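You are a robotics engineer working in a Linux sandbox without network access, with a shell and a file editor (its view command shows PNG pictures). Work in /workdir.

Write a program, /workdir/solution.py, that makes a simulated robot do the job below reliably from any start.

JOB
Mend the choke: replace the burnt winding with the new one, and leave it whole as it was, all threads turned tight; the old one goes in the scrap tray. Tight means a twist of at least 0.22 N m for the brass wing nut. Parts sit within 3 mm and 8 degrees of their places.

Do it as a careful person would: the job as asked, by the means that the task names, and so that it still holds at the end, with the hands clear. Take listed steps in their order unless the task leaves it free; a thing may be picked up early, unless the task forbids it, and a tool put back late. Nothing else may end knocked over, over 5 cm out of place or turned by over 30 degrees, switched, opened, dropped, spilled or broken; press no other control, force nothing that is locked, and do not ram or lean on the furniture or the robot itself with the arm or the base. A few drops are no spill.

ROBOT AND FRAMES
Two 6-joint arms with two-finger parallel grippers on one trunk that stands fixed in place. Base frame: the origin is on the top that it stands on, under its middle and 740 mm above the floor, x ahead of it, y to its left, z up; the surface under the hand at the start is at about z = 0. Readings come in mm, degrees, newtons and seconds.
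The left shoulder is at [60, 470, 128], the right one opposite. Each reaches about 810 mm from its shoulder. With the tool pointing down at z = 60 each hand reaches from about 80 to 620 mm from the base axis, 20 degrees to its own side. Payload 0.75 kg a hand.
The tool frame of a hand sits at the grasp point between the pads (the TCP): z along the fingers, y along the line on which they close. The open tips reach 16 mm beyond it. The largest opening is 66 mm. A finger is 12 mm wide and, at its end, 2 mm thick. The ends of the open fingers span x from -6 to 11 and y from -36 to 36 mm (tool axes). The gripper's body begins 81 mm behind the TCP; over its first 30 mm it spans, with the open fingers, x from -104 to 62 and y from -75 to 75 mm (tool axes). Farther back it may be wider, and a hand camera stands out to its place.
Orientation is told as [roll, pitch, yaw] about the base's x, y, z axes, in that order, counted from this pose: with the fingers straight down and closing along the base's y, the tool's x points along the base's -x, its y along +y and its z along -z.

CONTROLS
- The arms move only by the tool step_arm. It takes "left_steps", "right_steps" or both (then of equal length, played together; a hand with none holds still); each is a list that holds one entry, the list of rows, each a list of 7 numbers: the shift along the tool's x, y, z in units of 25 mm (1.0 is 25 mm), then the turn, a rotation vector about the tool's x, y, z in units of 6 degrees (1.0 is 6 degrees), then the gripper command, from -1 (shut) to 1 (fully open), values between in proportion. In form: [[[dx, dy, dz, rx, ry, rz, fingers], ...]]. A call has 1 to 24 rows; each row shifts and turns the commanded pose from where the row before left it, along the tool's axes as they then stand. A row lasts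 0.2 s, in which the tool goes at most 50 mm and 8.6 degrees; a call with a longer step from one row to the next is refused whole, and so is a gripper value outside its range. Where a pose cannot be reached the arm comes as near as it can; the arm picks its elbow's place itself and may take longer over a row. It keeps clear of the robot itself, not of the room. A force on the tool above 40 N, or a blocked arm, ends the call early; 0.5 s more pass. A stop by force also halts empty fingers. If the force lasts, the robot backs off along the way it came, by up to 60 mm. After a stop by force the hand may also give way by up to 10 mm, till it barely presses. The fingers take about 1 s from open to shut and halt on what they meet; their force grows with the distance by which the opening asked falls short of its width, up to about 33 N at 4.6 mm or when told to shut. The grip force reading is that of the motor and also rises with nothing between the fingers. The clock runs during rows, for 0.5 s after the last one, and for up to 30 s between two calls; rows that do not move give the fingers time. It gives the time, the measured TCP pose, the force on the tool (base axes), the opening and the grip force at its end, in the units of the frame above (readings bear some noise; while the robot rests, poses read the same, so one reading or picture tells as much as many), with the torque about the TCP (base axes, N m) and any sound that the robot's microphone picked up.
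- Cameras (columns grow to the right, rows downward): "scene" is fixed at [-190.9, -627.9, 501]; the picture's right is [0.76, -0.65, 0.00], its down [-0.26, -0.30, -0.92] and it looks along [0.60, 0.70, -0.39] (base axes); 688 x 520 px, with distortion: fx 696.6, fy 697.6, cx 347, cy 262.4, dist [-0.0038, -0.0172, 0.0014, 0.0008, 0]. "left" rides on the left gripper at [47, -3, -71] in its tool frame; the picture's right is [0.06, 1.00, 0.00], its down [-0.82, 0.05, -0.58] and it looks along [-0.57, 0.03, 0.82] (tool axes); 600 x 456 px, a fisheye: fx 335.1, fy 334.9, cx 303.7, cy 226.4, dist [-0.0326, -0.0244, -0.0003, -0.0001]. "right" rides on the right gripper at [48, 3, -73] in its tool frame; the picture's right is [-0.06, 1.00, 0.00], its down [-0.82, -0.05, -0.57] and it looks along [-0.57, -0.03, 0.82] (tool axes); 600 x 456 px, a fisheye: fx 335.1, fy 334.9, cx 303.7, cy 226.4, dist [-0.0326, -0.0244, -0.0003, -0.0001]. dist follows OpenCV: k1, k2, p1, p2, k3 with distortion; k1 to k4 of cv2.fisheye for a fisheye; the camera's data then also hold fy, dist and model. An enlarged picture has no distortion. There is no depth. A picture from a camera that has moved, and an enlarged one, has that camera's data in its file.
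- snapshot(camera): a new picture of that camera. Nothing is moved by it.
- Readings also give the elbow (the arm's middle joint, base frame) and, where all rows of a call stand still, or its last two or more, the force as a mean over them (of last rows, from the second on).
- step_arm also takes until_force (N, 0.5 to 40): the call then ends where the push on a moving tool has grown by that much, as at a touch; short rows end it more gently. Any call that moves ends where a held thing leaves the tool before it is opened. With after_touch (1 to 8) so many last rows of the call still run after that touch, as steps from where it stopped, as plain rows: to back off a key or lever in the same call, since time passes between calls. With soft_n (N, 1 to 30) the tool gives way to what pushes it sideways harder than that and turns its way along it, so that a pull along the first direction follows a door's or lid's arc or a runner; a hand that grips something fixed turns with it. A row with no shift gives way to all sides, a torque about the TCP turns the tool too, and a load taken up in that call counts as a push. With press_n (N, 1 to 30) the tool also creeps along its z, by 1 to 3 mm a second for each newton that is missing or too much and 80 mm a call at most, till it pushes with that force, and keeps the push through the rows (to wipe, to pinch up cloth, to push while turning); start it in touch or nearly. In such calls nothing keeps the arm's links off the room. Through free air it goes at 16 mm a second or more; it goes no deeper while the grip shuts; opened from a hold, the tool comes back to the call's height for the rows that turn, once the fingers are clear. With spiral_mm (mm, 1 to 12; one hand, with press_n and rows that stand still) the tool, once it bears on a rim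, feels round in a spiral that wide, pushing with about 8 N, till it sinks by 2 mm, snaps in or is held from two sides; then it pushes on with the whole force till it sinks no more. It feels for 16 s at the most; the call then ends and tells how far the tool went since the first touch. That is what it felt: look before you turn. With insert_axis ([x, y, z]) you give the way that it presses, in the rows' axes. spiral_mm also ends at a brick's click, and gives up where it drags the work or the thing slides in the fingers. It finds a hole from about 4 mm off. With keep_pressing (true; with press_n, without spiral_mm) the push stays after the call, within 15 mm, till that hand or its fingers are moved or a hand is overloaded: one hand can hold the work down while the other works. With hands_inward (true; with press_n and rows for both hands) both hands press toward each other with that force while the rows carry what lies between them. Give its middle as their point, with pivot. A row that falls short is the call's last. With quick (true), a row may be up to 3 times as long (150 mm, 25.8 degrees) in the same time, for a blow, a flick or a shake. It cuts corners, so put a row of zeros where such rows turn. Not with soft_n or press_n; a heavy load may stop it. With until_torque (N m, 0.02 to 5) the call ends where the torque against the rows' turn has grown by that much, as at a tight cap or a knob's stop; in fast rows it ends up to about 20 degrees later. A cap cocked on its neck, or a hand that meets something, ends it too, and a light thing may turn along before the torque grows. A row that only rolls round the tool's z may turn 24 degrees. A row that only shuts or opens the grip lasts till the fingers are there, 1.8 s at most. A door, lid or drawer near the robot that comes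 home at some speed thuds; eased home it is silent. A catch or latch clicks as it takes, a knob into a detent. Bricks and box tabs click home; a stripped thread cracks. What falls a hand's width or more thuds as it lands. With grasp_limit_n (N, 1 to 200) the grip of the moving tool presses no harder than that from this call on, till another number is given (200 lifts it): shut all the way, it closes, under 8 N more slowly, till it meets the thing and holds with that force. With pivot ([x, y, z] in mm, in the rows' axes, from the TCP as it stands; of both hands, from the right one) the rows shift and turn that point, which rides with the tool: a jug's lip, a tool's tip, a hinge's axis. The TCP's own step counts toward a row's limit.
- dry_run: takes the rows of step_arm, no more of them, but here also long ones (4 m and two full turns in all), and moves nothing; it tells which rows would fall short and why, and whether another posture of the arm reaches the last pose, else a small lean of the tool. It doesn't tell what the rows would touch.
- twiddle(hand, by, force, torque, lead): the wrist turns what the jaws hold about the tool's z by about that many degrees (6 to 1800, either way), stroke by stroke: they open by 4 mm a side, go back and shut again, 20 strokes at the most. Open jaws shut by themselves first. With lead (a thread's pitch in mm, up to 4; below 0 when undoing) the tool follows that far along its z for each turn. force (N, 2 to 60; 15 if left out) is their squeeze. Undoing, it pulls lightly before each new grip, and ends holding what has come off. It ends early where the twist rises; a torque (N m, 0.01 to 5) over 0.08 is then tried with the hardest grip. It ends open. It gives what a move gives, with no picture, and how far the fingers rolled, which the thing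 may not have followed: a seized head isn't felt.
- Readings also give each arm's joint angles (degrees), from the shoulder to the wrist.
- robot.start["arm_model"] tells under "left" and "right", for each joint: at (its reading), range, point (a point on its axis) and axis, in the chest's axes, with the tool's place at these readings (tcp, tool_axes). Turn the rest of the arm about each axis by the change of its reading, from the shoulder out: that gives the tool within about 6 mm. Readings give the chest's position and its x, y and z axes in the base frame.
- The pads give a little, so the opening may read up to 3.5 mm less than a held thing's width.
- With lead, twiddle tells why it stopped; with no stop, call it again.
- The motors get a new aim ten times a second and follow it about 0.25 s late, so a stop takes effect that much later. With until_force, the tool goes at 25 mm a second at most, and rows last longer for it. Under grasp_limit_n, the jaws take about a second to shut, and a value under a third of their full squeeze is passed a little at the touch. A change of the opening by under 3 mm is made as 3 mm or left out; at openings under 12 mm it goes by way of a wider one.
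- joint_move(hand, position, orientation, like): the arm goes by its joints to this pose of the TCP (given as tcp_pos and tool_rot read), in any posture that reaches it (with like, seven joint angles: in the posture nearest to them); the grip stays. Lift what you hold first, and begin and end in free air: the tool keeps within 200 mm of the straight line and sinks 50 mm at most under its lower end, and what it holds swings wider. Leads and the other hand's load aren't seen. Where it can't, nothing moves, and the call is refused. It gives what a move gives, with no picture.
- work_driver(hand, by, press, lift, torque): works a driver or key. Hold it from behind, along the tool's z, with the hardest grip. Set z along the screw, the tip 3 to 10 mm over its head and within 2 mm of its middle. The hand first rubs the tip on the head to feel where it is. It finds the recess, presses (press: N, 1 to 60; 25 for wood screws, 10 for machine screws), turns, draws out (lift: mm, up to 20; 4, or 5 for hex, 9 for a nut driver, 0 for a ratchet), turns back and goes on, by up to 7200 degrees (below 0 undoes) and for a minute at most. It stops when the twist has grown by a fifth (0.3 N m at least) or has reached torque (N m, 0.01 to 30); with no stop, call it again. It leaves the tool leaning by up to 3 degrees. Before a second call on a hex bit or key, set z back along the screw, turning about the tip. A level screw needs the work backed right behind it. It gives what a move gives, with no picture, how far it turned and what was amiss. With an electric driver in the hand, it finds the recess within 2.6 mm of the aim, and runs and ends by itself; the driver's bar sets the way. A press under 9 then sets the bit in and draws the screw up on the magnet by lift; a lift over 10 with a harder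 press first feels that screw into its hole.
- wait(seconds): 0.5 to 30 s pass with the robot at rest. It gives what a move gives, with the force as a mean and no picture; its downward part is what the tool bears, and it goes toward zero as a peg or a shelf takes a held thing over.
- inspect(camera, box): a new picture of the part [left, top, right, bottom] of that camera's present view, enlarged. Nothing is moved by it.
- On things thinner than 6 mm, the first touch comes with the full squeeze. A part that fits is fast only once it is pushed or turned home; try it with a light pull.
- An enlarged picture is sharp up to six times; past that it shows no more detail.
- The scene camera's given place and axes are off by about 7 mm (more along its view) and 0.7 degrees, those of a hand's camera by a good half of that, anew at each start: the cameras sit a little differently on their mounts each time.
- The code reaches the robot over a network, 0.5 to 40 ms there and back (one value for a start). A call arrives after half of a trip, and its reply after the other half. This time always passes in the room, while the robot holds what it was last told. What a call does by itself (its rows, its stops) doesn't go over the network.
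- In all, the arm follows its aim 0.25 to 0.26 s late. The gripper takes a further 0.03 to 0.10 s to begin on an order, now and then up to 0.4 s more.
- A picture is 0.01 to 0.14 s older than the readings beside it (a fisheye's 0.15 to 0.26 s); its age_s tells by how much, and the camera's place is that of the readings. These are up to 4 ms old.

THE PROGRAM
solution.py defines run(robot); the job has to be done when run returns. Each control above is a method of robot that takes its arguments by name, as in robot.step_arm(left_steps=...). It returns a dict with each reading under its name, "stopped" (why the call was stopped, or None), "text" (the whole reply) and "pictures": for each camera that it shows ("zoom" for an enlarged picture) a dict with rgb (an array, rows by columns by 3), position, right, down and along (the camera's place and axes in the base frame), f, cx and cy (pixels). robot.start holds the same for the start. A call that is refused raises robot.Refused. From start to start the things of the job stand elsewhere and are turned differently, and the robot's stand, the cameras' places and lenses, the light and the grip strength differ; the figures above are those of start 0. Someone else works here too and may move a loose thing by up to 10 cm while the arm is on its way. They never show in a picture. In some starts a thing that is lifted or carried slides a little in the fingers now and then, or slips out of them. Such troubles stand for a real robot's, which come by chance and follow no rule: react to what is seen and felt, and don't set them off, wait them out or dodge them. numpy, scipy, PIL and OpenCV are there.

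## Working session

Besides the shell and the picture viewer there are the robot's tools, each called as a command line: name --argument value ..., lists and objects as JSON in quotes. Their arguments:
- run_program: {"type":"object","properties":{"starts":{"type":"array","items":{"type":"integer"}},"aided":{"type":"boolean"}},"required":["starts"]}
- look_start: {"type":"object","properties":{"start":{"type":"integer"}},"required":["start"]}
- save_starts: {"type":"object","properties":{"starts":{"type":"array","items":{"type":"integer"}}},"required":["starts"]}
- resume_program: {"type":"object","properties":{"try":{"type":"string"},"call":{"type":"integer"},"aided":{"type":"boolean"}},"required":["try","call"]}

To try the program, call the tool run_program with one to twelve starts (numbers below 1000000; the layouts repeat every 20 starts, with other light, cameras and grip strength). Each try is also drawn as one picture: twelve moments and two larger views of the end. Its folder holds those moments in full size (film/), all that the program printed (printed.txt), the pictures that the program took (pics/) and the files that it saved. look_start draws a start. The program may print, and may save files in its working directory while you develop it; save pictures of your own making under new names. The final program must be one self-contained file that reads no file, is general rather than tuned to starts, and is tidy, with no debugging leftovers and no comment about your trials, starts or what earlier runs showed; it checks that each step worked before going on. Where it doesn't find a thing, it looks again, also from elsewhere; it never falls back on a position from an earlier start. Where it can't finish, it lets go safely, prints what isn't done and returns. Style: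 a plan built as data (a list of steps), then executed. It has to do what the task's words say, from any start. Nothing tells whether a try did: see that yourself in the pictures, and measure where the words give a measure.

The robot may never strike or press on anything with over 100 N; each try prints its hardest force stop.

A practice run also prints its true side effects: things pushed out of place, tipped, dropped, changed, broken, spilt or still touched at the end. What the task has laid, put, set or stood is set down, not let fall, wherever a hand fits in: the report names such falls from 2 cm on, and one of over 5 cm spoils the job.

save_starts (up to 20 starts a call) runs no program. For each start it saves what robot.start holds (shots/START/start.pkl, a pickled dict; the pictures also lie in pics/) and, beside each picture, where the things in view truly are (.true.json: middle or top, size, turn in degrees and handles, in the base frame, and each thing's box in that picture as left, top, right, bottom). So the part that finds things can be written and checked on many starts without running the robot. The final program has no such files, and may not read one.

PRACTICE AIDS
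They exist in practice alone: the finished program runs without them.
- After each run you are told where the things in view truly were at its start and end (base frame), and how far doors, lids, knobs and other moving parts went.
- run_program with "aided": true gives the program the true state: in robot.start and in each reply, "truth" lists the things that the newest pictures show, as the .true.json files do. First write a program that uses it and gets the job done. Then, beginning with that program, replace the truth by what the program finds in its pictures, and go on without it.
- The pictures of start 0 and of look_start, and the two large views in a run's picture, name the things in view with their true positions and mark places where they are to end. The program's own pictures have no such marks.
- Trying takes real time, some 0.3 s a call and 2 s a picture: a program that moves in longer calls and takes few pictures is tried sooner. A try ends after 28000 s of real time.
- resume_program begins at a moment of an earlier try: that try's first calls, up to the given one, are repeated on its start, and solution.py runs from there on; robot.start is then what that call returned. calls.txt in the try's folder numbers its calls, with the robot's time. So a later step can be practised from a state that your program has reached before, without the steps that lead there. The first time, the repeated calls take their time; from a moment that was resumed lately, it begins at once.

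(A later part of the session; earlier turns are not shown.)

```bash
cd /workdir && cat src/a_geometry.py src/b_shapes.py
```

```text
"""Mend the choke: take it apart, swap the burnt winding for the new one, put it together again.

The arms' readings are some degrees off, so every step is guided by the hand cameras: wire models of the
choke and its parts are fitted to the edges in the pictures.  Lengths are in mm, angles in degrees, and a
pose is a 4 x 4 matrix.  A part's origin is the middle of its underside, with x along the choke.
"""
import math
from functools import lru_cache
from itertools import cycle, islice, product

import cv2
import numpy as np
from scipy.spatial import ConvexHull
from scipy.spatial.transform import Rotation


class Failed(Exception):
    """A step cannot be finished."""


    """Something is not as it was thought to be: the robot looks round and begins the step anew."""


# ---------------------------------------------------------------- poses

DOWN = np.diag([-1.0, 1.0, -1.0])       # the tool's axes with the fingers straight down
norm = np.linalg.norm


def turn(vector):
    return Rotation.from_rotvec(vector, degrees=True).as_matrix()


def pose(p=(0, 0, 0), R=None, yaw=0.0):
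    T = np.eye(4)
    T[:3, :3] = turn([0, 0, yaw]) if R is None else R
    T[:3, 3] = p
    return T


def rigid(T):
    return pose(T[:3, 3], Rotation.from_matrix(T[:3, :3]).as_matrix())


def inv(T):
    return pose(-T[:3, :3].T @ T[:3, 3], T[:3, :3].T)


def apply(T, P):
    return P @ T[:3, :3].T + T[:3, 3]


def twist(d):
    return pose(d[:3], turn(d[3:]))


def rotation_vector(R):
    return Rotation.from_matrix(R).as_rotvec(degrees=True)


def gap(A, B):
    """The shift and the turn from pose B to pose A."""
    return np.r_[A[:3, 3] - B[:3, 3], rotation_vector(A[:3, :3] @ B[:3, :3].T)]


def raised(T, dz):
    return pose([0, 0, dz]) @ T


def flat(T):
    return pose([T[0, 3], T[1, 3], 0], yaw=yaw_of(T))


def yaw_of(T):
    return math.degrees(math.atan2(T[1, 0], T[0, 0]))


def tilt_of(T):
    return math.degrees(math.acos(np.clip(T[2, 2], -1, 1)))


def lever(r):
    """Carries a small shift and turn from one point to another that lies r from it."""
    S = np.eye(6)
    S[:3, 3:] = np.radians(np.cross(np.eye(3), r).T)
    return S


def spread(*sigma):
    return np.diag(np.square(np.array(sigma, float)))


# ---------------------------------------------------------------- wire models

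WOOD, PALE, RED, BRASS, DARK, HIDDEN = 1, 2, 4, 8, 16, 32       # the tones of a picture, one bit each


def rectangle(a, b, r=0.0, at=(0, 0)):
    corners = [(1, 1), (-1, 1), (-1, -1), (1, -1)]
    return np.array([(sx * (a / 2 - r) + r * math.cos(t), sy * (b / 2 - r) + r * math.sin(t))
                     for k, (sx, sy) in enumerate(corners)
                     for t in np.radians(np.linspace(0, 90, 5 if r else 1) + 90 * k)]) + at


def circle(r, at=(0, 0)):
    t = np.radians(np.arange(0, 360, 15))
    return 1.004 * r * np.c_[np.cos(t), np.sin(t)] + at


def level(outline, z):
    return np.c_[outline, np.full(len(outline), z)]


def rim(outline, z, up=1, weight=1.0):
    """Edges drawn on a level face.  An edge is: two ends, two face normals, sharpness, weight."""
    A = level(outline, z)
    return np.c_[A, np.roll(A, 1, 0), np.tile([0, 0, up, 0, 0, up, 1, weight], (len(A), 1))]


class Solid:
    """The convex hull of some points; with weight 0 it only hides what lies behind it."""

    def __init__(self, points, weight=1.0, tone=PALE, samples=120):
        points = np.asarray(points, float)
        hull = ConvexHull(points)
        faces = hull.equations
        self.planes = np.unique(faces.round(5), axis=0)
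        edges = []
        for i, neighbours in enumerate(hull.neighbors):
            for k, j in enumerate(neighbours):
                bend = faces[i, :3] @ faces[j, :3]
                if j > i and bend < 0.99999:
                    a, b = np.delete(hull.simplices[i], k)
                    edges.append(np.r_[points[a], points[b], faces[i, :3], faces[j, :3], bend < 0.8, weight])
        self.edges = np.array(edges)
        triangles = points[hull.simplices]
        area = norm(np.cross(triangles[:, 1] - triangles[:, 0], triangles[:, 2] - triangles[:, 0]), axis=1)
        rng = np.random.default_rng(0)
        k = rng.choice(len(area), samples, p=area / area.sum())
        self.skin = np.einsum('nk,nkd->nd', rng.dirichlet([1, 1, 1], len(k)), triangles[k])
        self.corners = points[hull.vertices]
        self.weight, self.tone = weight, tone


def prism(outline, z0, z1, weight=1.0, tone=PALE, top=None, samples=120):
    return Solid(np.vstack([level(outline, z0), level(outline if top is None else top, z1)]), weight, tone, samples)


class Shape:
    """Convex solids and drawn edges that make up one rigid thing."""

    def __init__(self, solids, rims=()):
        self.solids = solids
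        edges = np.vstack([s.edges for s in solids] + list(rims))
        self.edges = edges[edges[:, 13] > 0]
        self.planes = np.vstack([s.planes for s in solids])
        self.first = np.cumsum([0] + [len(s.planes) for s in solids])[:-1]
        self.points = np.vstack([np.vstack([s.corners, s.skin]) for s in solids])
        self.tones = np.concatenate([np.full(len(s.corners) + len(s.skin), s.tone) for s in solids])
        low, high = self.points.min(0), self.points.max(0)
        self.middle, self.radius = (low + high) / 2, norm(high - low) / 2

    def bottom(self, T):
        return (self.points @ T[2, :3]).min() + T[2, 3]

    def hides(self, eye, P, grow=0.0):
        """Which of the points P cannot be seen from the eye."""
        d0 = self.planes[:, :3] @ eye + self.planes[:, 3] - grow
        d1 = P @ self.planes[:, :3].T + self.planes[:, 3] - grow
        t = d0 / (d0 - d1 + 1e-12)
        enter = np.where(d0 > 0, np.where(d1 < 0, t, 9.0), 0.0)
        leave = np.where((d0 <= 0) & (d1 > 0), t, 1.0)
        return (np.maximum.reduceat(enter, self.first, 1) < np.minimum.reduceat(leave, self.first, 1)).any(1)


STUD_X, STUD_TOP, LEG_X, LEG_TOP, PIN_TOP = 86.0, 127.0, 52.0, 74.0, 82.0
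WINDING_Z, BAR_Z, BUSH_Z, NUT_Z, THREAD_Z = 26.0, 96.0, 105.0, 114.0, 120.3


def winding_solids(flange_tone, wire_tone, x=0.0, z=0.0):
    flange, at = rectangle(46, 48, 3, (x, 0)), (x, 0)
    return [prism(flange, z, z + 2.3, 1, flange_tone), prism(flange, z + 43.7, z + 46, 1, flange_tone),
            prism(rectangle(43, 45, 8, at), z + 2, z + 44, 0, wire_tone),
            prism(rectangle(43.9, 45.9, 8.4, at), z + 16.5, z + 29.6, 1, wire_tone)]


def winding_shape(flange_tone, wire_tone):
    hole = rectangle(23, 24.8)
    return Shape(winding_solids(flange_tone, wire_tone), [rim(hole, 46), rim(hole, 0, -1)])


def core_shape():
    solids = [prism(rectangle(203.4, 83), 0, 3.8), prism(rectangle(150, 47.2), 23.8, 26),
              prism(rectangle(150, 30), 3, 24, 0, PALE | DARK), prism(rectangle(22, 24), 26, LEG_TOP - 2, 0, PALE | DARK)]
    for side in (-1, 1):
        stud, leg = (side * STUD_X, 0), (side * LEG_X, 0)
        solids += winding_solids(PALE, RED | BRASS, side * LEG_X, WINDING_Z)
        solids += [prism(circle(2.5, leg), LEG_TOP - 2, PIN_TOP, 0), prism(circle(2.9, stud), 3, STUD_TOP - 1.5),
                   prism(circle(2.9, stud), STUD_TOP - 1.5, STUD_TOP, top=circle(2, stud))]
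    return Shape(solids)


def nut_shape():
    wing = [(6.8, 2.9), (12.6, 4.9), (16.7, 10.9), (16.7, 16.5), (14.5, 19.4), (10, 18.4), (4.9, 8.4)]
    wings = [Solid([(side * x, y, z) for x, z in wing for y in (-1.5, 1.5)], 1, BRASS) for side in (-1, 1)]
    return Shape([prism(circle(6.95), 0, 9, 1, BRASS)] + wings, [rim(circle(4), 9)])


def drilled(solid, radius, x, height):
    return Shape([solid], [rim(circle(radius, (side * x, 0)), z, up) for side in (-1, 1) for z, up in ((height, 1), (0, -1))])


def tray_shape():
    walls = [prism(rectangle(170, 3, at=(0, side * 58.5)), 0, 32, 0, RED | DARK) for side in (-1, 1)]
    walls += [prism(rectangle(3, 120, at=(side * 83.5, 0)), 0, 32, 0, RED | DARK) for side in (-1, 1)]
    return Shape([prism(rectangle(164, 114, 8), 0, 4, 0, RED)] + walls,
                 [rim(rectangle(170, 120, 9.5), 32), rim(rectangle(165.6, 115.6, 7.3), 32, 1, 0.5)])


CORE = core_shape()
NUT = nut_shape()
BUSH = Shape([prism(circle(8), 0, 9)])
BAR = drilled(prism(rectangle(192, 20, 3), 0, 9), 3.65, STUD_X, 9)
YOKE = drilled(prism(rectangle(126, 24), 0, 22, 1, PALE | DARK), 2.95, LEG_X, 22)
NEW_WINDING = winding_shape(PALE, RED | BRASS)
BURNT_WINDING = winding_shape(DARK, DARK)
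TRAY = tray_shape()


@lru_cache(None)
def gripper_shape(opening):
    """The fingers and the body in the tool's frame; the fingers' outline makes its edges."""
    solids, outline = [], []
    for side in (-1, 1):
        def at(x, y, z):
            return [x, side * (y + opening / 2), z]
        near, far, back = at(8.4, -0.1, 16), at(-1.65, -0.1, 16), at(8.4, 1.5, 16)
        shoulder, heel = at(17, 20.6, -27), at(-23.6, 6.1, -45)
        solids.append(Solid([near, far, back, at(-1.65, 1.5, 16), at(17, 4.3, -27), shoulder, heel,
                             at(-23.6, 25, -45), at(-26, 7, -56), at(19, 30, -56), at(19, 7, -56)], 0))
        knuckle = [(17, -30), (22, -35), (24.5, -41), (24, -48), (21, -80), (-21, -80), (-21, -50)]
        solids.append(Solid([at(x, y, z) for x, z in knuckle for y in (5.2, 29)], 0))
        outline += [a + b + [1, 0, -1, 1, 0, -1, 1, 1]
                    for a, b in ((near, far), (near, back), (back, shoulder), (far, heel))]
    solids.append(prism(rectangle(55, 150, at=(-5, 0)), -110, -81, 0, samples=400))
    return Shape(solids, [np.array(outline, float)])


HOUSING = Shape([prism(rectangle(166, 70, at=(-21, 0)), -120, -81, 0, samples=600),
                 prism(rectangle(44, 44, at=(52, 0)), -100, -62, 0),
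                 prism(rectangle(70, 80), -225, -120, 0, samples=400)])
```

```bash
cd /workdir && cat src/c_vision.py
```

```text
# ---------------------------------------------------------------- pictures

class View:
    """One picture with its lens."""

    def __init__(self, picture):
        self.f = np.array([picture['f'], picture.get('fy', picture['f'])])
        self.c = np.array([picture['cx'], picture['cy']])
        self.bend = picture['dist'] if picture.get('model') == 'fisheye' else None
        axes = np.c_[picture['right'], picture['down'], picture['along']]
        self.told = rigid(pose(picture['position'], axes))
        self.image = cv2.GaussianBlur(picture['rgb'].astype(np.float32), (0, 0), 0.7)
        self.size = np.array(self.image.shape[1::-1])
        self.maps = None

    def stretch(self, angle):
        k, a = self.bend, angle * angle
        return 1 + a * (k[0] + a * (k[1] + a * (k[2] + a * k[3])))

    def project(self, P):
        if self.bend is None:
            return P[..., :2] / np.maximum(P[..., 2:], 1.0) * self.f + self.c
        r = np.hypot(P[..., 0], P[..., 1]) + 1e-9
        angle = np.minimum(np.arctan2(r, P[..., 2]), 1.3)
        return P[..., :2] * (angle * self.stretch(angle) / r)[..., None] * self.f + self.c

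    def inside(self, U):
        ok = ((U > 4) & (U < self.size - 5)).all(-1)
        return ok if self.bend is None else ok & (norm((U - self.c) / self.f, axis=-1) < 0.93)

    def sample(self, U):
        return cv2.remap(self.image, U.astype(np.float32), None, cv2.INTER_LINEAR, borderMode=cv2.BORDER_REPLICATE)

    def tones(self):
        """Sorts the pixels by how their colour differs from the table's."""
        L = np.log(cv2.GaussianBlur(self.image, (0, 0), 1.0) + 6)
        colour = np.dstack([L[..., 0] - L[..., 1], L[..., 1] - L[..., 2], L.mean(2)])
        warm = (colour[..., 0] > 0.1) & (colour[..., 0] < 0.45) & (colour[..., 1] > 0.15) & (colour[..., 2] > 3.9)
        red, yellow, light = (colour - (np.median(colour[warm], 0) if warm.any() else 0)).transpose(2, 0, 1)
        return np.select([light < -1.05, red > 0.27, yellow > 0.17, (red < -0.075) | (yellow < -0.15)],
                         [DARK, RED, BRASS, PALE], WOOD).astype(np.uint8)

    def edge_maps(self):
        """How strong the edges of each of eight directions are near each pixel, from coarse to fine."""
        if self.maps is None:
            image = cv2.GaussianBlur(self.image, (0, 0), 1.0)
            grey = image.mean(2, keepdims=True)
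            image = np.concatenate([grey, 1.4 * (image - grey)], 2)
            gx, gy = cv2.Sobel(image, cv2.CV_32F, 1, 0) / 8, cv2.Sobel(image, cv2.CV_32F, 0, 1) / 8
            xx, xy, yy = (gx * gx).sum(2), (gx * gy).sum(2), (gy * gy).sum(2)
            power, angle = (xx + yy) / (grey[..., 0] + 40) ** 2, np.arctan2(2 * xy, xx - yy)
            layers = [power / (power + FAINT ** 2) * np.maximum(0, np.cos(angle - k * math.pi / 4)) ** 2
                      for k in range(8)]
            self.maps = [np.stack([cv2.GaussianBlur(cv2.dilate(m, np.ones((r, r))), (0, 0), r / 2) for m in layers])
                         for r in (9, 5, 3)]
        return self.maps

    def edges_across(self, U, along, reach):
        """The edges met on a line across each piece: the line's direction, their offsets and strengths."""
        across = np.c_[-along[:, 1], along[:, 0]] / (norm(along, axis=1)[:, None] + 1e-9)
        steps = np.arange(-reach - 2, reach + 3.0)
        grid = (U[:, None, None] + along[:, None, None] * np.linspace(-0.8, 0.8, 5)[:, None, None]
                + across[:, None, None] * steps[:, None])
        profile = self.sample(grid.reshape(len(U), -1, 2)).reshape(len(U), 5, -1, 3).mean(1)
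        slope = (profile[:, 2:] - profile[:, :-2]) / 2
        grey = slope.mean(2, keepdims=True)
        g = np.sqrt(grey[..., 0] ** 2 + 2 * ((slope - grey) ** 2).sum(2))
        a, b, c = g[:, :-2], g[:, 1:-1], g[:, 2:]
        power = (b / (profile[:, 2:-2].mean(2) + 40)) ** 2
        strength = np.where((b >= a) & (b > c), power / (power + FAINT ** 2), 0)
        return across, steps[2:-2] + (strength > 0) * 0.5 * (a - c) / np.minimum(a - 2 * b + c, -1e-6), strength


FAINT = 0.03        # the relative contrast of an edge that counts half


class Fit:
    """Where a shape was seen: its pose, the offset from the guess, the share of its edges that were
    found, the amount of edge in view and the information matrix of the offset."""

    def __init__(self, T, offset, score=0.0, amount=0.0, information=np.zeros((6, 6))):
        self.T, self.offset, self.score, self.amount, self.information = rigid(T), offset, score, amount, information


class Sight:
    """Pictures from one place of a camera, the wide one first.  `blinds` lists what may hide a shape,
    as (shape, pose, margin)."""

    def __init__(self, view, camera):
        self.views, self.camera = [view], camera

    def pixels(self, view, P):
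        return view.project(apply(inv(self.camera), P))

    def visible(self, shape, T, P, blinds):
        eye = apply(inv(T), self.camera[:3, 3])
        P = P + (eye - P) * (0.8 / norm(eye - P, axis=1))[:, None]
        ok = ~shape.hides(eye, P, -0.05)
        for other, at, margin in blinds:
            M = inv(at) @ T
            ok[ok] = ~other.hides(apply(M, eye), apply(M, P[ok]), margin)
        return ok

    def pieces(self, view, shape, T, blinds, length=10.0):
        """The visible edges cut into pieces of so many pixels: their middles, half lengths and weights."""
        eye, E = apply(inv(T), self.camera[:3, 3]), shape.edges
        one, two = [((eye - E[:, :3]) * E[:, k:k + 3]).sum(1) > 0 for k in (6, 9)]
        E = E[(one != two) | (one & (E[:, 12] > 0))]
        A, run = E[:, :3], E[:, 3:6] - E[:, :3]
        ray = A + run / 2 - eye
        seen = norm(np.cross(run, ray), axis=1) / (ray * ray).sum(1) * view.f[0]
        count = np.clip(np.round(seen / length), 1, 120).astype(int)
        i = np.repeat(np.arange(len(E)), count)
        k = np.arange(len(i)) - np.repeat(np.cumsum(count) - count, count)
        H = run[i] / count[i, None] / 2
        P, W = A[i] + H * (2 * k[:, None] + 1), E[i, 13] * np.minimum(1, (seen / count)[i] / length)
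        ok = view.inside(self.pixels(view, apply(T, P))) & (W > 0.03)
        ok[ok] = self.visible(shape, T, P[ok], blinds)
        return P[ok], H[ok], W[ok]

    def search(self, view, shape, guess, pivot, doubt, blinds, seed=0):
        """The likely offset (about the pivot, of covariance `doubt`) at which most edges agree."""
        P, H, W = self.pieces(view, shape, guess, blinds, 12.0)
        if len(P) < 4:
            return np.zeros(6)
        rng = np.random.default_rng(seed)
        if len(P) > 200:
            k = rng.choice(len(P), 200, replace=False, p=W / W.sum())
            P, H, W = P[k], H[k], np.ones(200)
        direction = direction_of(self.pixels(view, apply(guess, P + H)) - self.pixels(view, apply(guess, P)))
        Q, M, root = apply(inv(pivot) @ guess, P), inv(self.camera) @ pivot, np.linalg.cholesky(doubt)
        Z = np.vstack([np.zeros(6), rng.normal(size=(2500, 6)) * 1.2])
        for scale, step in ((0, 0.3), (0, 0.15), (1, 0.1), (1, 0.05), (2, 0.03), (2, 0)):
            D = Z @ root.T
            U = view.project(Q @ (M[:3, :3] @ turn(D[:, 3:])).transpose(0, 2, 1) + apply(M, D[:, :3])[:, None])
            U = U.round().astype(int).clip(0, view.size - 1)
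            score = view.edge_maps()[scale][direction, U[..., 1], U[..., 0]] @ W / W.sum() - 0.004 * (Z * Z).sum(1)
            best = Z[np.argsort(-score)[:30]]
            Z = np.vstack([best, np.repeat(best, 20, 0) + rng.normal(size=(600, 6)) * step])
        return root @ best[0]

    def refine(self, views, shape, guess, pivot, doubt, blinds, offset=np.zeros(6), widths=(4, 2.5, 1.5, 1)):
        """Draws the shape's edges onto the pictures' edges, looking ever nearer to them."""
        M, prior = inv(pivot) @ guess, np.linalg.inv(doubt)
        for width in widths:
            T, found = pivot @ twist(offset) @ M, []
            nudged = [pivot @ twist(offset + e) @ M for e in np.eye(6) * 0.01]
            for view in views:
                P, H, W = self.pieces(view, shape, T, blinds)
                if len(P) > 2:
                    U = self.pixels(view, apply(T, P))
                    along = self.pixels(view, apply(T, P + H)) - U
                    across, at, strength = view.edges_across(U, along, int(2.5 * width + 2))
                    J = [((self.pixels(view, apply(N, P)) - U) * across).sum(1) / 0.01 for N in nudged]
                    found.append((np.array(J).T, at, strength, W))
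            if not found:
                return Fit(guess, np.zeros(6))
            J, at, strength, W = map(np.concatenate, zip(*found))
            step = np.zeros(6)
            for _ in range(5):
                belief = strength * np.exp(-0.5 * ((at - (J @ step)[:, None]) / width) ** 2)
                total = belief.sum(1)
                weighted = J.T * (W * total / (total + 0.15) / width ** 2)
                information = weighted @ J
                step = np.linalg.solve(information + prior,
                                       weighted @ ((belief * at).sum(1) / (total + 1e-9)) - prior @ offset)
            offset = offset + step
        score = W @ (strength * np.exp(-0.5 * ((at - (J @ step)[:, None]) / 1.3) ** 2)).max(1) / W.sum()
        return Fit(pivot @ twist(offset) @ M, offset, score, W.sum(), information)

    def fit(self, shape, guess, pivot, doubt, blinds=(), searches=1):
        """The best of the fits that start from the guess itself and from some searches round it."""
        fits = []
        for k in range(searches + 1):
            start = self.search(self.views[0], shape, guess, pivot, doubt, blinds, k) if k else np.zeros(6)
            fit = self.refine(self.views[:1], shape, guess, pivot, doubt, blinds, start)
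            if len(self.views) > 1:
                fit = self.refine(self.views, shape, guess, pivot, doubt, blinds, fit.offset, (4, 2.5, 1.5, 1.2))
            fits.append(fit)
        return max(fits, key=lambda f: f.score - 0.002 * f.offset @ np.linalg.solve(doubt, f.offset))

    def tones_at(self, tones, P):
        U = self.pixels(self.views[0], P)
        V = U.round().astype(int).clip(0, self.views[0].size - 1)
        return np.where(self.views[0].inside(U), tones[V[..., 1], V[..., 0]], HIDDEN)

    def unexplained(self, blinds):
        """The picture's tones, with all that is known blotted out."""
        view = self.views[0]
        tones = view.tones()
        for shape, T, _ in blinds:
            for solid in shape.solids:
                U = self.pixels(view, apply(T, np.vstack([solid.corners, solid.skin])))
                outline = cv2.convexHull(U.astype(np.int32))
                cv2.fillConvexPoly(tones, outline, HIDDEN)
                cv2.polylines(tones, [outline], True, HIDDEN, 5)
        return tones

    def hunt(self, shape, rests, tones, count=4):
        """Likely poses, judged by the tones, of a shape that lies anywhere on the table in one of the rests."""
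        step = min(8, shape.radius / 4)
        places = table_grid(np.arange(110, 620, step), np.arange(-440, 441, step))
        places = places[self.tones_at(tones, places + [0, 0, shape.middle[2]]) & np.bitwise_or.reduce(shape.tones) > 0]
        near, found = table_grid(*[np.linspace(-1.6, 1.6, 31) * (shape.radius + 8)] * 2), []
        for rest in rests if len(places) else ():
            eye = apply(inv(rest), self.camera[:3, 3] - np.median(places, 0))
            front = np.flatnonzero(self.visible(shape, pose(np.median(places, 0)) @ rest, shape.points, ()))
            front = front[::len(front) // 80 + 1]
            ring = near[shape.hides(eye, apply(inv(rest), near), 12) & ~shape.hides(eye, apply(inv(rest), near), 3)]
            seen = self.tones_at(tones, places[:, None] + apply(rest, shape.points[front]))
            around = self.tones_at(tones, places[:, None] + ring[::len(ring) // 50 + 1])
            score = ((seen & shape.tones[front] > 0) * 1.0 - (seen == WOOD)).mean(1) + 0.5 * (around == WOOD).mean(1)
            found += [(score[k], pose(places[k]) @ rest) for k in np.argsort(-score)[:60] if score[k] > 0.45]
        best = []
        for _, T in sorted(found, key=lambda f: -f[0]):
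            if len(best) < count and all(norm(gap(T, B)[:3]) > shape.radius / 2 or norm(gap(T, B)[3:]) > 20 for B in best):
                best.append(T)
        return best

    def find(self, shape, rests, blinds, height=2.0, tilt=0.7):
        """The pose of a shape that lies anywhere in view, or None; so unsure are its height and tilt."""
        tones, fits = self.unexplained(blinds), []
        for T in self.hunt(shape, rests, tones):
            reach = min(10, shape.radius / 3)
            for scale in (1, 0.7, 0.4):
                doubt = spread(reach, reach, height, tilt, tilt, 0.01 if shape is BUSH else 9) * scale ** 2
                fit = self.fit(shape, T, pose(apply(T, shape.middle)), doubt, blinds, 2)
                T = fit.T
            front = self.visible(shape, T, shape.points, ())
            seen = self.tones_at(tones, apply(T, shape.points[front]))
            in_view, right = (seen != HIDDEN).mean(), (seen & shape.tones[front] > 0).mean()
            note('    candidate', fit.score, fit.amount, in_view, right / (in_view + 1e-6), T[:3, 3], yaw_of(T))
            if fit.score > 0.6 and in_view > (0.4 if fit.amount > 150 else 0.6) and right > 0.55 * in_view:
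                fits.append(fit)
                if fit.score > 0.68 and fit.amount > 150:
                    break
        return max(fits, key=lambda f: f.score).T if fits else None

    def strange_edges(self, blinds):
        """The edge maps without the edges of known things, and with middling values behind the gripper."""
        view, (gripper, *known) = self.views[0], blinds
        strange = np.ones((8, *view.size[::-1]), np.float32)
        for shape, T, _ in known:
            P, H, _ = self.pieces(view, shape, T, [blind for blind in blinds if blind[1] is not T])
            A, B = [self.pixels(view, apply(T, ends)) for ends in (P - H, P + H)]
            for a, b, k in zip(A.round().astype(int), B.round().astype(int), direction_of(B - A)):
                for layer in (k - 1, k, k + 1):
                    cv2.line(strange[layer % 8], a, b, 0.35, 7)
        behind = self.unexplained([gripper]) == HIDDEN
        return [np.where(behind, 0.25, edges * strange) for edges in view.edge_maps()]


class Rummage:
    """The search for a shape that lies anyhow: on its side, leaning, or on other things.  Random poses are
    laid on the ground, and those that agree best with the picture are bred.  Poses are kept as arrays:
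    R of the shape's axes and p of its middle."""

    def __init__(self, sight, shape, ground, blinds):
        self.sight, self.shape, self.ground = sight, shape, ground
        self.eye, self.rng = sight.camera[:3, 3], np.random.default_rng(0)
        self.tones, self.strange = sight.unexplained(blinds[:1]), sight.unexplained(blinds)
        self.maps = sight.strange_edges(blinds)
        skin = np.vstack([np.c_[solid.skin - shape.middle, np.full(len(solid.skin), solid.tone)] for solid in shape.solids])
        skin = self.rng.choice(skin, 40, replace=False)
        self.skin, self.tone = skin[:, :3], skin[:, 3].astype(int)
        E = shape.edges[shape.edges[:, 12] > 0]
        length = np.r_[0, np.cumsum(norm(E[:, 3:6] - E[:, :3], axis=1))]
        k, share = np.divmod(np.interp((np.arange(90) + 0.5) / 90 * length[-1], length, np.arange(len(length))), 1)
        E = E[k.astype(int)]
        run, self.normals = E[:, 3:6] - E[:, :3], (E[:, 6:9], E[:, 9:12])
        self.edge, self.run = E[:, :3] + run * share[:, None] - shape.middle, run / norm(run, axis=1)[:, None]

    def by_tones(self, P):
        seen, new = self.sight.tones_at(self.tones, P), self.sight.tones_at(self.strange, P) != HIDDEN
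        return np.select([seen == HIDDEN, seen & self.tone > 0], [0.1, 0.4 + 0.6 * new], -1.0).mean(1)

    def by_edges(self, R, p, scale):
        view = self.sight.views[0]
        U, V = [self.sight.pixels(view, placed(R, p, P)) for P in (self.edge, self.edge + self.run)]
        ray = np.einsum('nji,nj->ni', R, self.eye - p)[:, None] - self.edge
        front = np.logical_or(*[(ray * normal).sum(2) > 0 for normal in self.normals])
        u, v = U.round().astype(int).clip(0, view.size - 1).transpose(2, 0, 1)
        strength = np.where(view.inside(U), self.maps[scale][direction_of(V - U), v, u], 0.25)
        return (strength * front).sum(1) / (front.sum(1) + 1)

    def scatter(self, last, n=10000):
        """Poses on the ground, most of them near the last one, and their scores."""
        rng = self.rng
        p = np.where(rng.random((n, 1)) < 0.6, apply(last, self.shape.middle) + rng.normal(size=(n, 3)) * [50, 50, 0],
                     rng.uniform([110, -440, 0], [660, 440, 0], (n, 3)))
        yaw = np.where(rng.random(n) < 0.4, yaw_of(last) + 12 * rng.normal(size=n), rng.uniform(0, 360, n))
        tilt = rng.normal(size=(n, 2)) * rng.choice([0, 8, 30], (n, 2)) + rng.choice([0, 0, 90], (n, 1)) * [1, 0]
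        R = Rotation.from_euler('xyz', np.c_[tilt, yaw], degrees=True).as_matrix()
        p[:, 2] += self.ground.lack(placed(R, p, self.skin), 0)
        return R, p, self.by_tones(placed(R, p, self.skin))

    def breed(self, R, p, score, keep, step, scale):
        """Variations on the best poses, each of another kind, and their scores."""
        order, size = np.argsort(-score)[:30000], np.ptp(self.shape.points, axis=0)
        kind = np.c_[p[order] / (8 + size[0] / 16), 5 * R[order, :, 0] * np.sign(R[order, :1, 0]), 2 * abs(R[order, 2, 2])]
        best = order[np.sort(np.unique(kind.round(), axis=0, return_index=True)[1])[:keep]]
        parents = np.tile(best, max(4, 5000 // keep))
        D = self.rng.normal(size=(len(parents), 7)) * self.rng.uniform(0, step, (len(parents), 1))
        D[:len(best)] = 0
        R, p = R[parents], p[parents]
        p = p + np.einsum('nij,nj->ni', R, D[:, :3] * (2 + size / 20)) + (p - self.eye) * D[:, 6:] * 0.04
        R = R @ turn(np.degrees(D[:, 3:6] * 5 / [size[1], size[0], size[0]]))
        P = placed(R, p, self.skin)
        sunk = self.ground.lack(P, 0)
        return R, p, self.by_edges(R, p, scale) + 0.3 * self.by_tones(P) - 0.01 * (sunk - 3).clip(0) + 0.002 * sunk.clip(None, 0)

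    def poses(self, last, count=10):
        R, p, score = map(np.concatenate, zip(*[self.scatter(last) for _ in range(24)]))
        for stage in [(6000, 2, 0), (1500, 2, 0)] + [(500, 1.5, 0)] * 5 + [(300, 0.8, 1)] * 5 + [(150, 0.4, 2)] * 4:
            R, p, score = self.breed(R, p, score, *stage)
        best = []
        for i in np.argsort(-score):
            if len(best) < count and all(norm(p[i] - p[k]) > self.shape.radius / 4
                                         or abs(R[i].T @ R[k]).diagonal().min() < 0.96 for k in best):
                best.append(i)
        return [pose(p[i], R[i]) @ pose(-self.shape.middle) for i in best]


def placed(R, p, P):
    return P @ R.transpose(0, 2, 1) + p[:, None]


def direction_of(along):
    """Which of the eight edge maps belongs to an edge that runs this way in the picture."""
    return np.round(np.arctan2(along[..., 0], -along[..., 1]) / np.pi * 8).astype(int) % 8


def table_grid(xs, ys):
    x, y = np.meshgrid(xs, ys)
    return np.c_[x.ravel(), y.ravel(), np.zeros(x.size)]
```

```bash
cd /workdir && cat src/d_arm.py src/e_plan.py
```

```text
# ---------------------------------------------------------------- the arms

JOINTS = [0, 1, 3, 4, 5, 6]             # the third of the seven readings belongs to no joint
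ROW = np.array([25, 25, 25, 6, 6, 6.0])
OPEN = 66.0
TIPS, WRIST = np.array([0, 0, 16.0]), np.array([0, 0, -200.0])
HUB = pose([300, 0, 100])               # the point about which small errors of pose are reckoned


class Chain:
    """An arm's kinematics as its motors tell them."""

    def __init__(self, model, chest):
        self.zero = np.array(model['at'])[JOINTS]
        self.points = np.array(model['point'])[JOINTS] + chest
        self.axes = np.array(model['axis'])[JOINTS]
        self.axes /= norm(self.axes, axis=1)[:, None]
        self.tool = rigid(pose(np.array(model['tcp']) + chest, np.array(model['tool_axes']).T))
        self.low, self.high = np.array(model['range'])[JOINTS].T + [[2], [-2]]
        self.low[2] = 11.0              # keep the elbow bent

    def forward(self, q):
        """The tool's pose and its Jacobian."""
        R, t, axes, points = np.eye(3), np.zeros(3), [], []
        for step, axis, point in zip(turn(self.axes * (q - self.zero)[:, None]), self.axes, self.points):
            axes.append(R @ axis)
            points.append(R @ point + t)
            R, t = R @ step, t + R @ (point - step @ point)
        T = pose(t, R) @ self.tool
        return T, np.vstack([np.radians(np.cross(axes, T[:3, 3] - np.array(points)).T), np.array(axes).T])

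    def forearm(self, q):
        """Points under the forearm."""
        waist, shoulder = turn(self.axes[:2] * (q - self.zero)[:2, None])
        elbow = waist @ (shoulder @ (self.points[2] - self.points[1]) + self.points[1] - self.points[0]) + self.points[0]
        return np.linspace(elbow, apply(self.forward(q)[0], WRIST), 20) - [0, 0, 35]

    def inverse(self, T, q):
        """The joint angles near q that put the tool at T, or None."""
        if norm(apply(T, WRIST) - self.points[1]) > 615:
            return None
        for _ in range(40):
            now, J = self.forward(q)
            step = np.linalg.solve(J, gap(T, now))
            q = q + step * min(1.0, 25 / (abs(step).max() + 1e-9))
            q[2] = max(q[2], 4.0)
            if abs(step).max() < 1e-3:
                q[5] = (q[5] + 180) % 360 - 180
                return q if (q >= self.low).all() and (q <= self.high).all() else None
        return None


class Errors:
    """A Kalman filter on how both tools truly stand against the readings.  Its state: the shift of the
    robot against the choke, and for each arm its joints' offsets, its foot's shift and its tool's shift."""

    def __init__(self):
        arm = [1.2, 1.2, 1.0, 3.0, 2.5, 3.0] + [3, 3, 5, 1.2, 0.8, 0.4] + [0.3, 0.3, 0.3, 0.2, 0.2, 0.2]
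        self.x, self.P = np.zeros(42), spread(15, 15, 1, 0.1, 0.1, 4, *arm, *arm)

    def terms(self, arm):
        joints, foot, tool = self.x[6 + 18 * arm:24 + 18 * arm].reshape(3, 6)
        return HUB @ twist(self.x[:6] + foot) @ inv(HUB), joints, twist(tool)

    def sensitivity(self, arm, T, J):
        H, S = np.zeros((6, 42)), lever(T[:3, 3] - HUB[:3, 3])
        H[:, :6] = S
        H[:, 6 + 18 * arm:24 + 18 * arm] = np.hstack([J, S, np.kron(np.eye(2), T[:3, :3])])
        return H

    def loosen(self, arm, T, mm, degrees):
        S, foot = lever(HUB[:3, 3] - T[:3, 3]), slice(12 + 18 * arm, 18 + 18 * arm)
        self.P[foot, foot] += S @ spread(mm, mm, 1.5 * mm, degrees, degrees, degrees) @ S.T

    def update(self, H, miss, noise):
        gain = self.P @ H.T @ np.linalg.inv(H @ self.P @ H.T + noise)
        self.x, self.P = self.x + gain @ miss, self.P - gain @ H @ self.P


class Hand:
    """One arm.  Each joint stands still until its command leads it by more than a friction band, and it
    sags: so a move leads the joints by that band and ends with the command back in the band's middle."""

    BAND = np.array([0.12, 1.0, 0.37, 0.14, 0.17, 0.13])
    SAG = np.array([0, 0.23, 0.04, 0, 0, 0])            # degrees for each mm that a degree lifts the tool
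    SAG_PER_KG = np.array([0, 0.25, 0.1, 0.1, 0.1, 0])
    SAG_DOUBT = np.array([0.3, 1, 0.8, 0.4, 0.6, 0.3])

    def __init__(self, robot, name, errors):
        self.robot, self.name, self.errors = robot, name, errors
        self.index, self.side = (0, 1) if name == 'left' else (1, -1)
        self.chain = Chain(robot.start['arm_model'][name], np.array(robot.start['chest position']))
        self.band, self.bias = self.BAND, np.array([0, 0.65, 0, 0, 0, 0])
        self.unsure = spread(0.5, 0.5, 0.5, 0.1, 0.1, 0.1, *(0.2 * self.SAG_DOUBT), *(0.1 * self.BAND + 0.02))
        self.load, self.grip, self.part, self.resting = 0.0, 1.0, None, False
        self.mount, self.seen_from = None, None
        self.read(robot.start)
        self.command = self.chain.forward(self.q - [0, 0.75, 0, 0, 0, 0])[0]

    def read(self, reply):
        name = self.name
        self.told = pose(reply[name + '_tcp_pos'],
                         Rotation.from_euler('xyz', reply[name + '_tool_rot'], degrees=True).as_matrix() @ DOWN)
        q = np.array(reply[name + '_joint angles'])[JOINTS]
        T, J = self.chain.forward(q)
        w = np.array([10, 10, 10, 20, 20, 20.0])
        self.q = q + np.linalg.lstsq(np.vstack([J * w[:, None], 25 * np.eye(6)]),
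                                     np.r_[w * gap(self.told, T), np.zeros(6)], rcond=None)[0]
        self.opening = reply[name + '_gripper_width']
        self.torque = np.array(reply[name + '_wrist_torque'])
        self.reply = reply

    def tool(self, q=None):
        """Where the tool truly is."""
        foot, joints, tool = self.errors.terms(self.index)
        return foot @ self.chain.forward((self.q if q is None else q) + joints)[0] @ tool

    def solve(self, T, near=None):
        """The readings at which the tool truly is at T, or None."""
        foot, joints, tool = self.errors.terms(self.index)
        q = self.chain.inverse(inv(foot) @ T @ inv(tool), (self.q if near is None else near) + joints)
        if q is None or (q - joints < self.chain.low).any() or (q - joints > self.chain.high).any():
            return None
        return q - joints

    def posture(self, T):
        q = self.solve(T)
        if q is None:
            raise Again(f'the {self.name} hand cannot reach its place')
        return q

    def slack(self, q):
        """By how much the command has to differ from q for the joints to rest there without strain."""
        stretch = min(1.2, 1 / math.sin(math.radians(min(q[2], 90))) - 1) * np.array([0, 0, 0.6, 0, -0.35, 0])
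        return self.bias + stretch + (self.SAG + self.load * self.SAG_PER_KG) * self.chain.forward(q)[1][2]

    def send(self, rows, **options):
        """Plays the rows; tells why they were stopped, or None."""
        for i in range(0, len(rows), 24):
            part = [[float(v) for v in row] for row in rows[i:i + 24]]
            self.read(self.robot.step_arm(**{self.name + '_steps': [part]}, **options))
            if self.reply['stopped']:
                S = lever(HUB[:3, 3] - self.told[:3, 3])
                self.command = self.told
                self.unsure[:6, :6] += S @ spread(1.5, 1.5, 2.5, 0.4, 0.4, 1.2) @ S.T
                return self.reply['stopped']
            for row in part:
                self.command = self.command @ twist(row[:6] * ROW)
        return None

    def rows(self, commands):
        """The rows that take the command through these joint angles."""
        rows, last = [], self.command
        for q in commands:
            goal = self.chain.forward(q)[0]
            step = inv(last) @ goal
            count = math.ceil(max(norm(step[:3, 3]) / 48, norm(rotation_vector(step[:3, :3])) / 8.4, 0.1))
            for left in range(count, 0, -1):
                step = inv(last) @ goal
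                d = np.r_[step[:3, 3], rotation_vector(step[:3, :3])] / left
                rows.append([*(d / ROW), self.grip])
                last = last @ twist(d)
        return rows

    def line(self, start, goal, speed):
        """Joint angles along the straight line between two postures, with a gentle start and end."""
        A, B = self.chain.forward(start)[0], self.chain.forward(goal)[0]
        effort = max(norm(gap(A, B)[:3]) / speed, abs(goal - start)[[0, 3, 4, 5]].max() / 6.5)
        pace = np.r_[0.3, 0.7, np.ones(math.ceil(effort - 2)), 0.6, 0.3, 0.1] if effort > 2 else np.ones(math.ceil(effort * 1.5 + 1e-9))
        path = []
        for f in np.cumsum(pace)[:-1] / pace.sum():
            q = start + f * (goal - start)
            R = self.chain.forward(q)[0][:3, :3]
            axis = A[:3, 2] + f * (B[:3, 2] - A[:3, 2])
            R = turn(np.degrees(np.cross(R[:, 2], axis / norm(axis)))) @ R
            exact = self.chain.inverse(pose(A[:3, 3] + f * (B[:3, 3] - A[:3, 3]), R), q)
            path.append(q if exact is None else exact)
        return path + [goal]

    def drive(self, goals, speed=25.0, free=True):
        """Goes straight from posture to posture.  In free air it learns the bands from where it stops."""
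        start, path = self.q, [self.q]
        for goal in goals:
            path += self.line(path[-1], goal, speed)
        goal, way, commands = path[-1], np.zeros(6), []
        for before, q in zip(path, path[1:]):
            way = np.where(abs(q - before) > 0.004, np.sign(q - before), way)
            way[abs(np.array(path) - start).max(0) < 0.035] = 0
            commands.append(q + self.slack(q) + way * self.band)
        stopped = self.send(self.rows(commands + [commands[-1]] * 2 + [goal + self.slack(goal)]))
        if stopped:
            raise Again(f'the {self.name} hand was stopped')
        if free and way.any():
            self.learn(start, goal, way)

    def learn(self, start, goal, way):
        """Shares a move's miss out between the command's offset, the joints' sag and their bands."""
        (T, J), moved = self.chain.forward(goal), way != 0
        K, travel = np.linalg.inv(J), norm(gap(T, self.chain.forward(start)[0])[:3])
        short = goal - self.q
        short += 0.5 * way * np.minimum(abs(short), 0.2 * self.band + 0.03) * ((self.q - start) * way < 0.02)
        self.unsure[6:, 6:] += spread(*(self.SAG_DOUBT * min(0.2, 0.03 + 0.002 * travel)), *(0.015 * self.BAND))
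        H = np.hstack([-K @ lever(T[:3, 3] - HUB[:3, 3]), np.eye(6), np.diag(way)])[moved]
        noise = K @ spread(0.35, 0.35, 0.35, 0.06, 0.06, 0.06) @ K.T + np.eye(6) * min(0.25, 0.05 + 0.003 * travel) ** 2
        gain = self.unsure @ H.T @ np.linalg.inv(H @ self.unsure @ H.T + noise[moved][:, moved])
        offset, bias, band = (gain @ short[moved].clip(-2.5, 2.5)).reshape(3, 6)
        self.command = HUB @ twist(offset) @ inv(HUB) @ self.command
        self.bias, self.band = self.bias + bias, (self.band + band).clip(0.6 * self.BAND, 1.5 * self.BAND)
        self.unsure -= gain @ H @ self.unsure

    def settle(self, T, tolerance=0.4, speed=12.0, free=True, tries=6):
        """Goes to T in a straight line and corrects till the readings agree; tells whether they do."""
        goal = self.posture(T)
        height = 2.5 * tolerance + (1.0 if goal[2] < 45 else 0.0)
        for attempt in range(tries + 1):
            miss = gap(self.tool(), T)
            if norm(miss[:2]) < tolerance and abs(miss[2]) < height and norm(miss[3:]) < 0.2 + 0.5 * tolerance:
                return True
            if attempt < tries:
                self.drive([goal], speed, free)
        return False

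    def fingers(self, opening):
        grip = min(1.0, opening / OPEN * 2 - 1)
        if grip != self.grip or abs(self.opening - opening) > 2:
            self.grip = grip
            self.send([[0] * 6 + [grip]] * 2)

    def relax(self):
        """Takes the strain off the joints where they stand."""
        self.send(self.rows([self.q + self.slack(self.q)] * 2))

    def roll(self, by, opening, pace=22.5, **options):
        """Sets the fingers, then turns the last joint alone."""
        self.grip = opening / OPEN * 2 - 1
        count = math.ceil(abs(by) / pace + 1e-9)
        still = [0] * 6 + [self.grip]
        return self.send([still] + [[0, 0, 0, 0, 0, by / count / 6, self.grip]] * count + [still] * 2, **options)

    def look(self):
        view = View(self.robot.snapshot(camera=self.name)['pictures'][self.name])
        if self.mount is None:
            self.mount = inv(self.told) @ view.told
        return Sight(view, self.tool() @ self.mount)

    def zoom(self, sight, point, size):
        """Adds an enlarged picture of what lies within size / 2 of the point."""
        wide = sight.views[0]
        side = int(np.clip(size / norm(point - sight.camera[:3, 3]) * wide.f[0], 100, 330))
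        corner = np.clip(sight.pixels(wide, point) - side / 2, 0, wide.size - side).astype(int).tolist()
        reply = self.robot.inspect(camera=self.name, box=corner + [corner[0] + side, corner[1] + side])
        sight.views.append(View(reply['pictures']['zoom']))

    def blind(self):
        return gripper_shape(round(self.opening)), self.tool(), 1.2

    def find_mount(self):
        """Finds how the camera truly sits, from the outline of the open fingers; tells whether it did."""
        sight, tool = self.look(), self.tool()
        self.zoom(sight, tool[:3, 3], 80)
        outline = gripper_shape(self.opening)
        bare = Shape([prism(rectangle(1, 1), 900, 901, 0)], [outline.edges])
        fit = sight.fit(bare, tool, pose(sight.camera[:3, 3]), spread(4, 4, 4, 0.3, 0.3, 0.3), searches=3)
        note('mount', fit.score, fit.offset)
        if fit.score > 0.7:
            self.mount = inv(fit.T) @ sight.camera
        return fit.score > 0.7


# ---------------------------------------------------------------- parts and ways

def grips(height, yaws, offset=2.5):
    """Poses of the tool in a part's frame, with the finger tips so high above its underside."""
    return [pose([0, 0, height + 16], turn([0, 0, yaw]) @ DOWN) @ pose([-offset, 0, 0]) for yaw in yaws]


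WING_GRIPS, HUB_GRIPS = grips(3.5, (90, 270), 0), grips(2.5, (0, 180), 0)     # only the second bears much twist
ROUND_NUT = 49.4        # the opening at which the fingers can turn round a nut


class Part:
    """A loose thing: where it belongs on the choke, how high its underside must be to be free of it, its
    usual grips, and the axes across which the fingers can take it."""

    def __init__(self, name, shape, seat=None, free_z=0.0, usual=(), spans=(), kg=0.0):
        self.name, self.shape, self.seat, self.free_z = name, shape, seat, free_z
        self.grips, self.spans, self.kg = usual, np.array(spans), kg
        self.T, self.lost, self.hand, self.held = None, True, None, None
        self.undone = 0.0

    def where(self):
        return self.hand.tool() @ self.held if self.hand else self.T

    def aloft(self, T=None):
        """Whether it is up on the choke, not down on the table."""
        return self.shape.bottom(self.T if T is None else T) > 15

    def width(self, grip):
        return np.ptp(self.shape.points @ self.spans[abs(self.spans @ grip[:3, 1]).argmax()])

    def opening(self, grip):
        return min(OPEN, self.width(grip) + 16)

    def odd_grips(self, ground):
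        """More grips on the part as it lies: leaning, shallow, off its middle or across other faces."""
        bite, found = self.shape.middle[2] - apply(self.grips[0], TIPS)[2], []
        shifts, backs = (0, 22, -22) if self.shape.radius > 50 else (0,), (0, 9) if self.shape is YOKE else (0,)
        for y in np.vstack([self.spans, -self.spans]) @ self.T[:3, :3].T:
            if abs(y[2]) > 0.65:
                continue
            z = -upward(y)
            for lean, shift, back in product((0, 12, -12, 24, -24, 34, -34, 44, -44), shifts, backs):
                pad = apply(self.T, self.shape.middle + [shift, 0, 0]) + z * (bite - back - 4)
                tool = pose(pad, np.c_[np.cross(y, z), y, z] @ turn([0, lean, 0])) @ pose([-3, 0, -12])
                P = hand_points(self.opening(inv(self.T) @ tool))
                rise = max(0.0, ground.lack(apply(tool, P[P[:, 2] > 15]), 0) + 1.5)
                grip = inv(self.T) @ pose(-z * rise) @ tool
                if rise < 4 and apply(inv(grip), self.shape.points)[:, 2].min() > -50:
                    found.append(grip)
        return found

    def landings(self, spot, grip):
        """How the part may be let go at a spot: upright, or if the hand would then lean too far, so little
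        short of it that it falls upright by itself."""
        tool, points = spot @ grip, self.shape.points
        lean, axis = 180 - tilt_of(tool), np.cross(tool[:3, 2], [0, 0, -1])
        if lean < 48:
            return [spot]
        most = math.degrees(math.atan2(points[points[:, 2] < 0.1, 1].max(), self.shape.middle[2])) - 10
        poses = [pose(spot[:3, 3], turn(axis / norm(axis) * slant) @ spot[:3, :3])
                 for slant in (0.6 * most, 0.8 * most, most) if lean - slant < 58]
        return [raised(T, -self.shape.bottom(T)) for T in poses]


def upward(y):
    """The steepest way up between two fingers that close along y."""
    up = np.array([0, 0, 1]) - y * y[2]
    return up / norm(up)


def make_parts():
    across, middle, (x, y, z) = grips(32, (0, 180)), pose([0, 0, WINDING_Z]), np.eye(3)
    round_about = [turn([0, 0, yaw])[0] for yaw in range(0, 180, 15)]
    parts = [Part('tray', TRAY),
             Part('new winding', NEW_WINDING, middle, LEG_TOP, across, (x, y, z), 0.2),
             Part('burnt winding', BURNT_WINDING, middle, LEG_TOP, across, (x, y, z), 0.2),
             Part('yoke', YOKE, pose([0, 0, LEG_TOP]), PIN_TOP, grips(7, (0, 180)), (y, z), 0.5),
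             Part('bar', BAR, pose([0, 0, BAR_Z]), STUD_TOP, grips(2, (0, 180)), (y, z), 0.25)]
    for side, at in (('left', -STUD_X), ('right', STUD_X)):
        parts += [Part(side + ' bush', BUSH, pose([at, 0, BUSH_Z]), STUD_TOP, grips(2.5, (0, 90, 180, 270)), round_about + [z]),
                  Part(side + ' nut', NUT, pose([at, 0, NUT_Z]), STUD_TOP, WING_GRIPS, (x, y))]
    return {part.name: part for part in parts}


class Ground:
    """The heights of what stands on the table, but for what is thinner than so many cells."""

    CELL, CORNER, SIZE = 2.0, np.array([-100, -600]), np.array([500, 600])

    def __init__(self, things, thinnest=1):
        top = np.zeros(self.SIZE[::-1], np.float32)
        solids = [apply(T, solid.corners) for shape, T in things for solid in shape.solids]
        for P in sorted(solids, key=lambda P: P[:, 2].max()):
            cv2.fillConvexPoly(top, cv2.convexHull(self.cells(P)), float(P[:, 2].max()))
        self.maps = {0: cv2.morphologyEx(top, cv2.MORPH_OPEN, np.ones((thinnest, thinnest)))}

    def cells(self, P):
        return ((P[..., :2] - self.CORNER) / self.CELL).round().clip(0, self.SIZE - 1).astype(np.int32)

    def height(self, P, margin):
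        if margin not in self.maps:
            disc = cv2.getStructuringElement(cv2.MORPH_ELLIPSE, (2 * int(margin / self.CELL) + 1,) * 2)
            self.maps[margin] = cv2.dilate(self.maps[0], disc)
        cells = self.cells(P)
        return self.maps[margin][cells[..., 1], cells[..., 0]]

    def lack(self, P, margin):
        """By how much the points would have to rise to be clear of all within the margin."""
        return (self.height(P, margin) - P[..., 2]).max(-1)

    def admits(self, tool, opening, margin):
        """Whether the gripper has room there, its body with that margin."""
        P = hand_points(opening)
        tips = P[:, 2] > -25
        return self.lack(apply(tool, P[tips]), 2) < 1.5 and self.lack(apply(tool, P[~tips]), margin) < -6


def hand_points(opening):
    return np.vstack([gripper_shape(round(opening)).points, HOUSING.points])


def route(hand, start, goal, ground, body, floor=0.0):
    """Postures that lead from start to goal in an arch over what stands between, or None."""
    postures = [start] + hand.line(start, goal, 15)
    poses = [hand.tool(q) for q in postures]
    lifts = [max(0.0, ground.lack(apply(T, body), 14) + 11, ground.lack(hand.chain.forearm(q), 40) + 11, floor + 16 - T[2, 3])
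             for q, T in zip(postures, poses)]
    run = np.cumsum([0] + [norm(gap(A, B) * [1, 1, 0, 1, 1, 1]) + 1e-3 for A, B in zip(poses, poses[1:])])
    height = np.array([T[2, 3] for T in poses]) + lifts
    corners = [0]
    while corners[-1] < len(poses) - 1:
        i = corners[-1]
        slope = (height[i + 1:] - height[i]) / (run[i + 1:] - run[i])
        corners.append(i + 1 + np.flatnonzero((slope.max() - slope) * (run[i + 1:] - run[i]) < 3)[-1])
    way = [hand.solve(raised(poses[i], lifts[i]), goal) for i in corners if lifts[i] > 3 or 0 < i < corners[-1]]
    if any(q is None for q in way):
        return route(hand, start, goal, ground, body) if floor else None
    return way + [goal]
```

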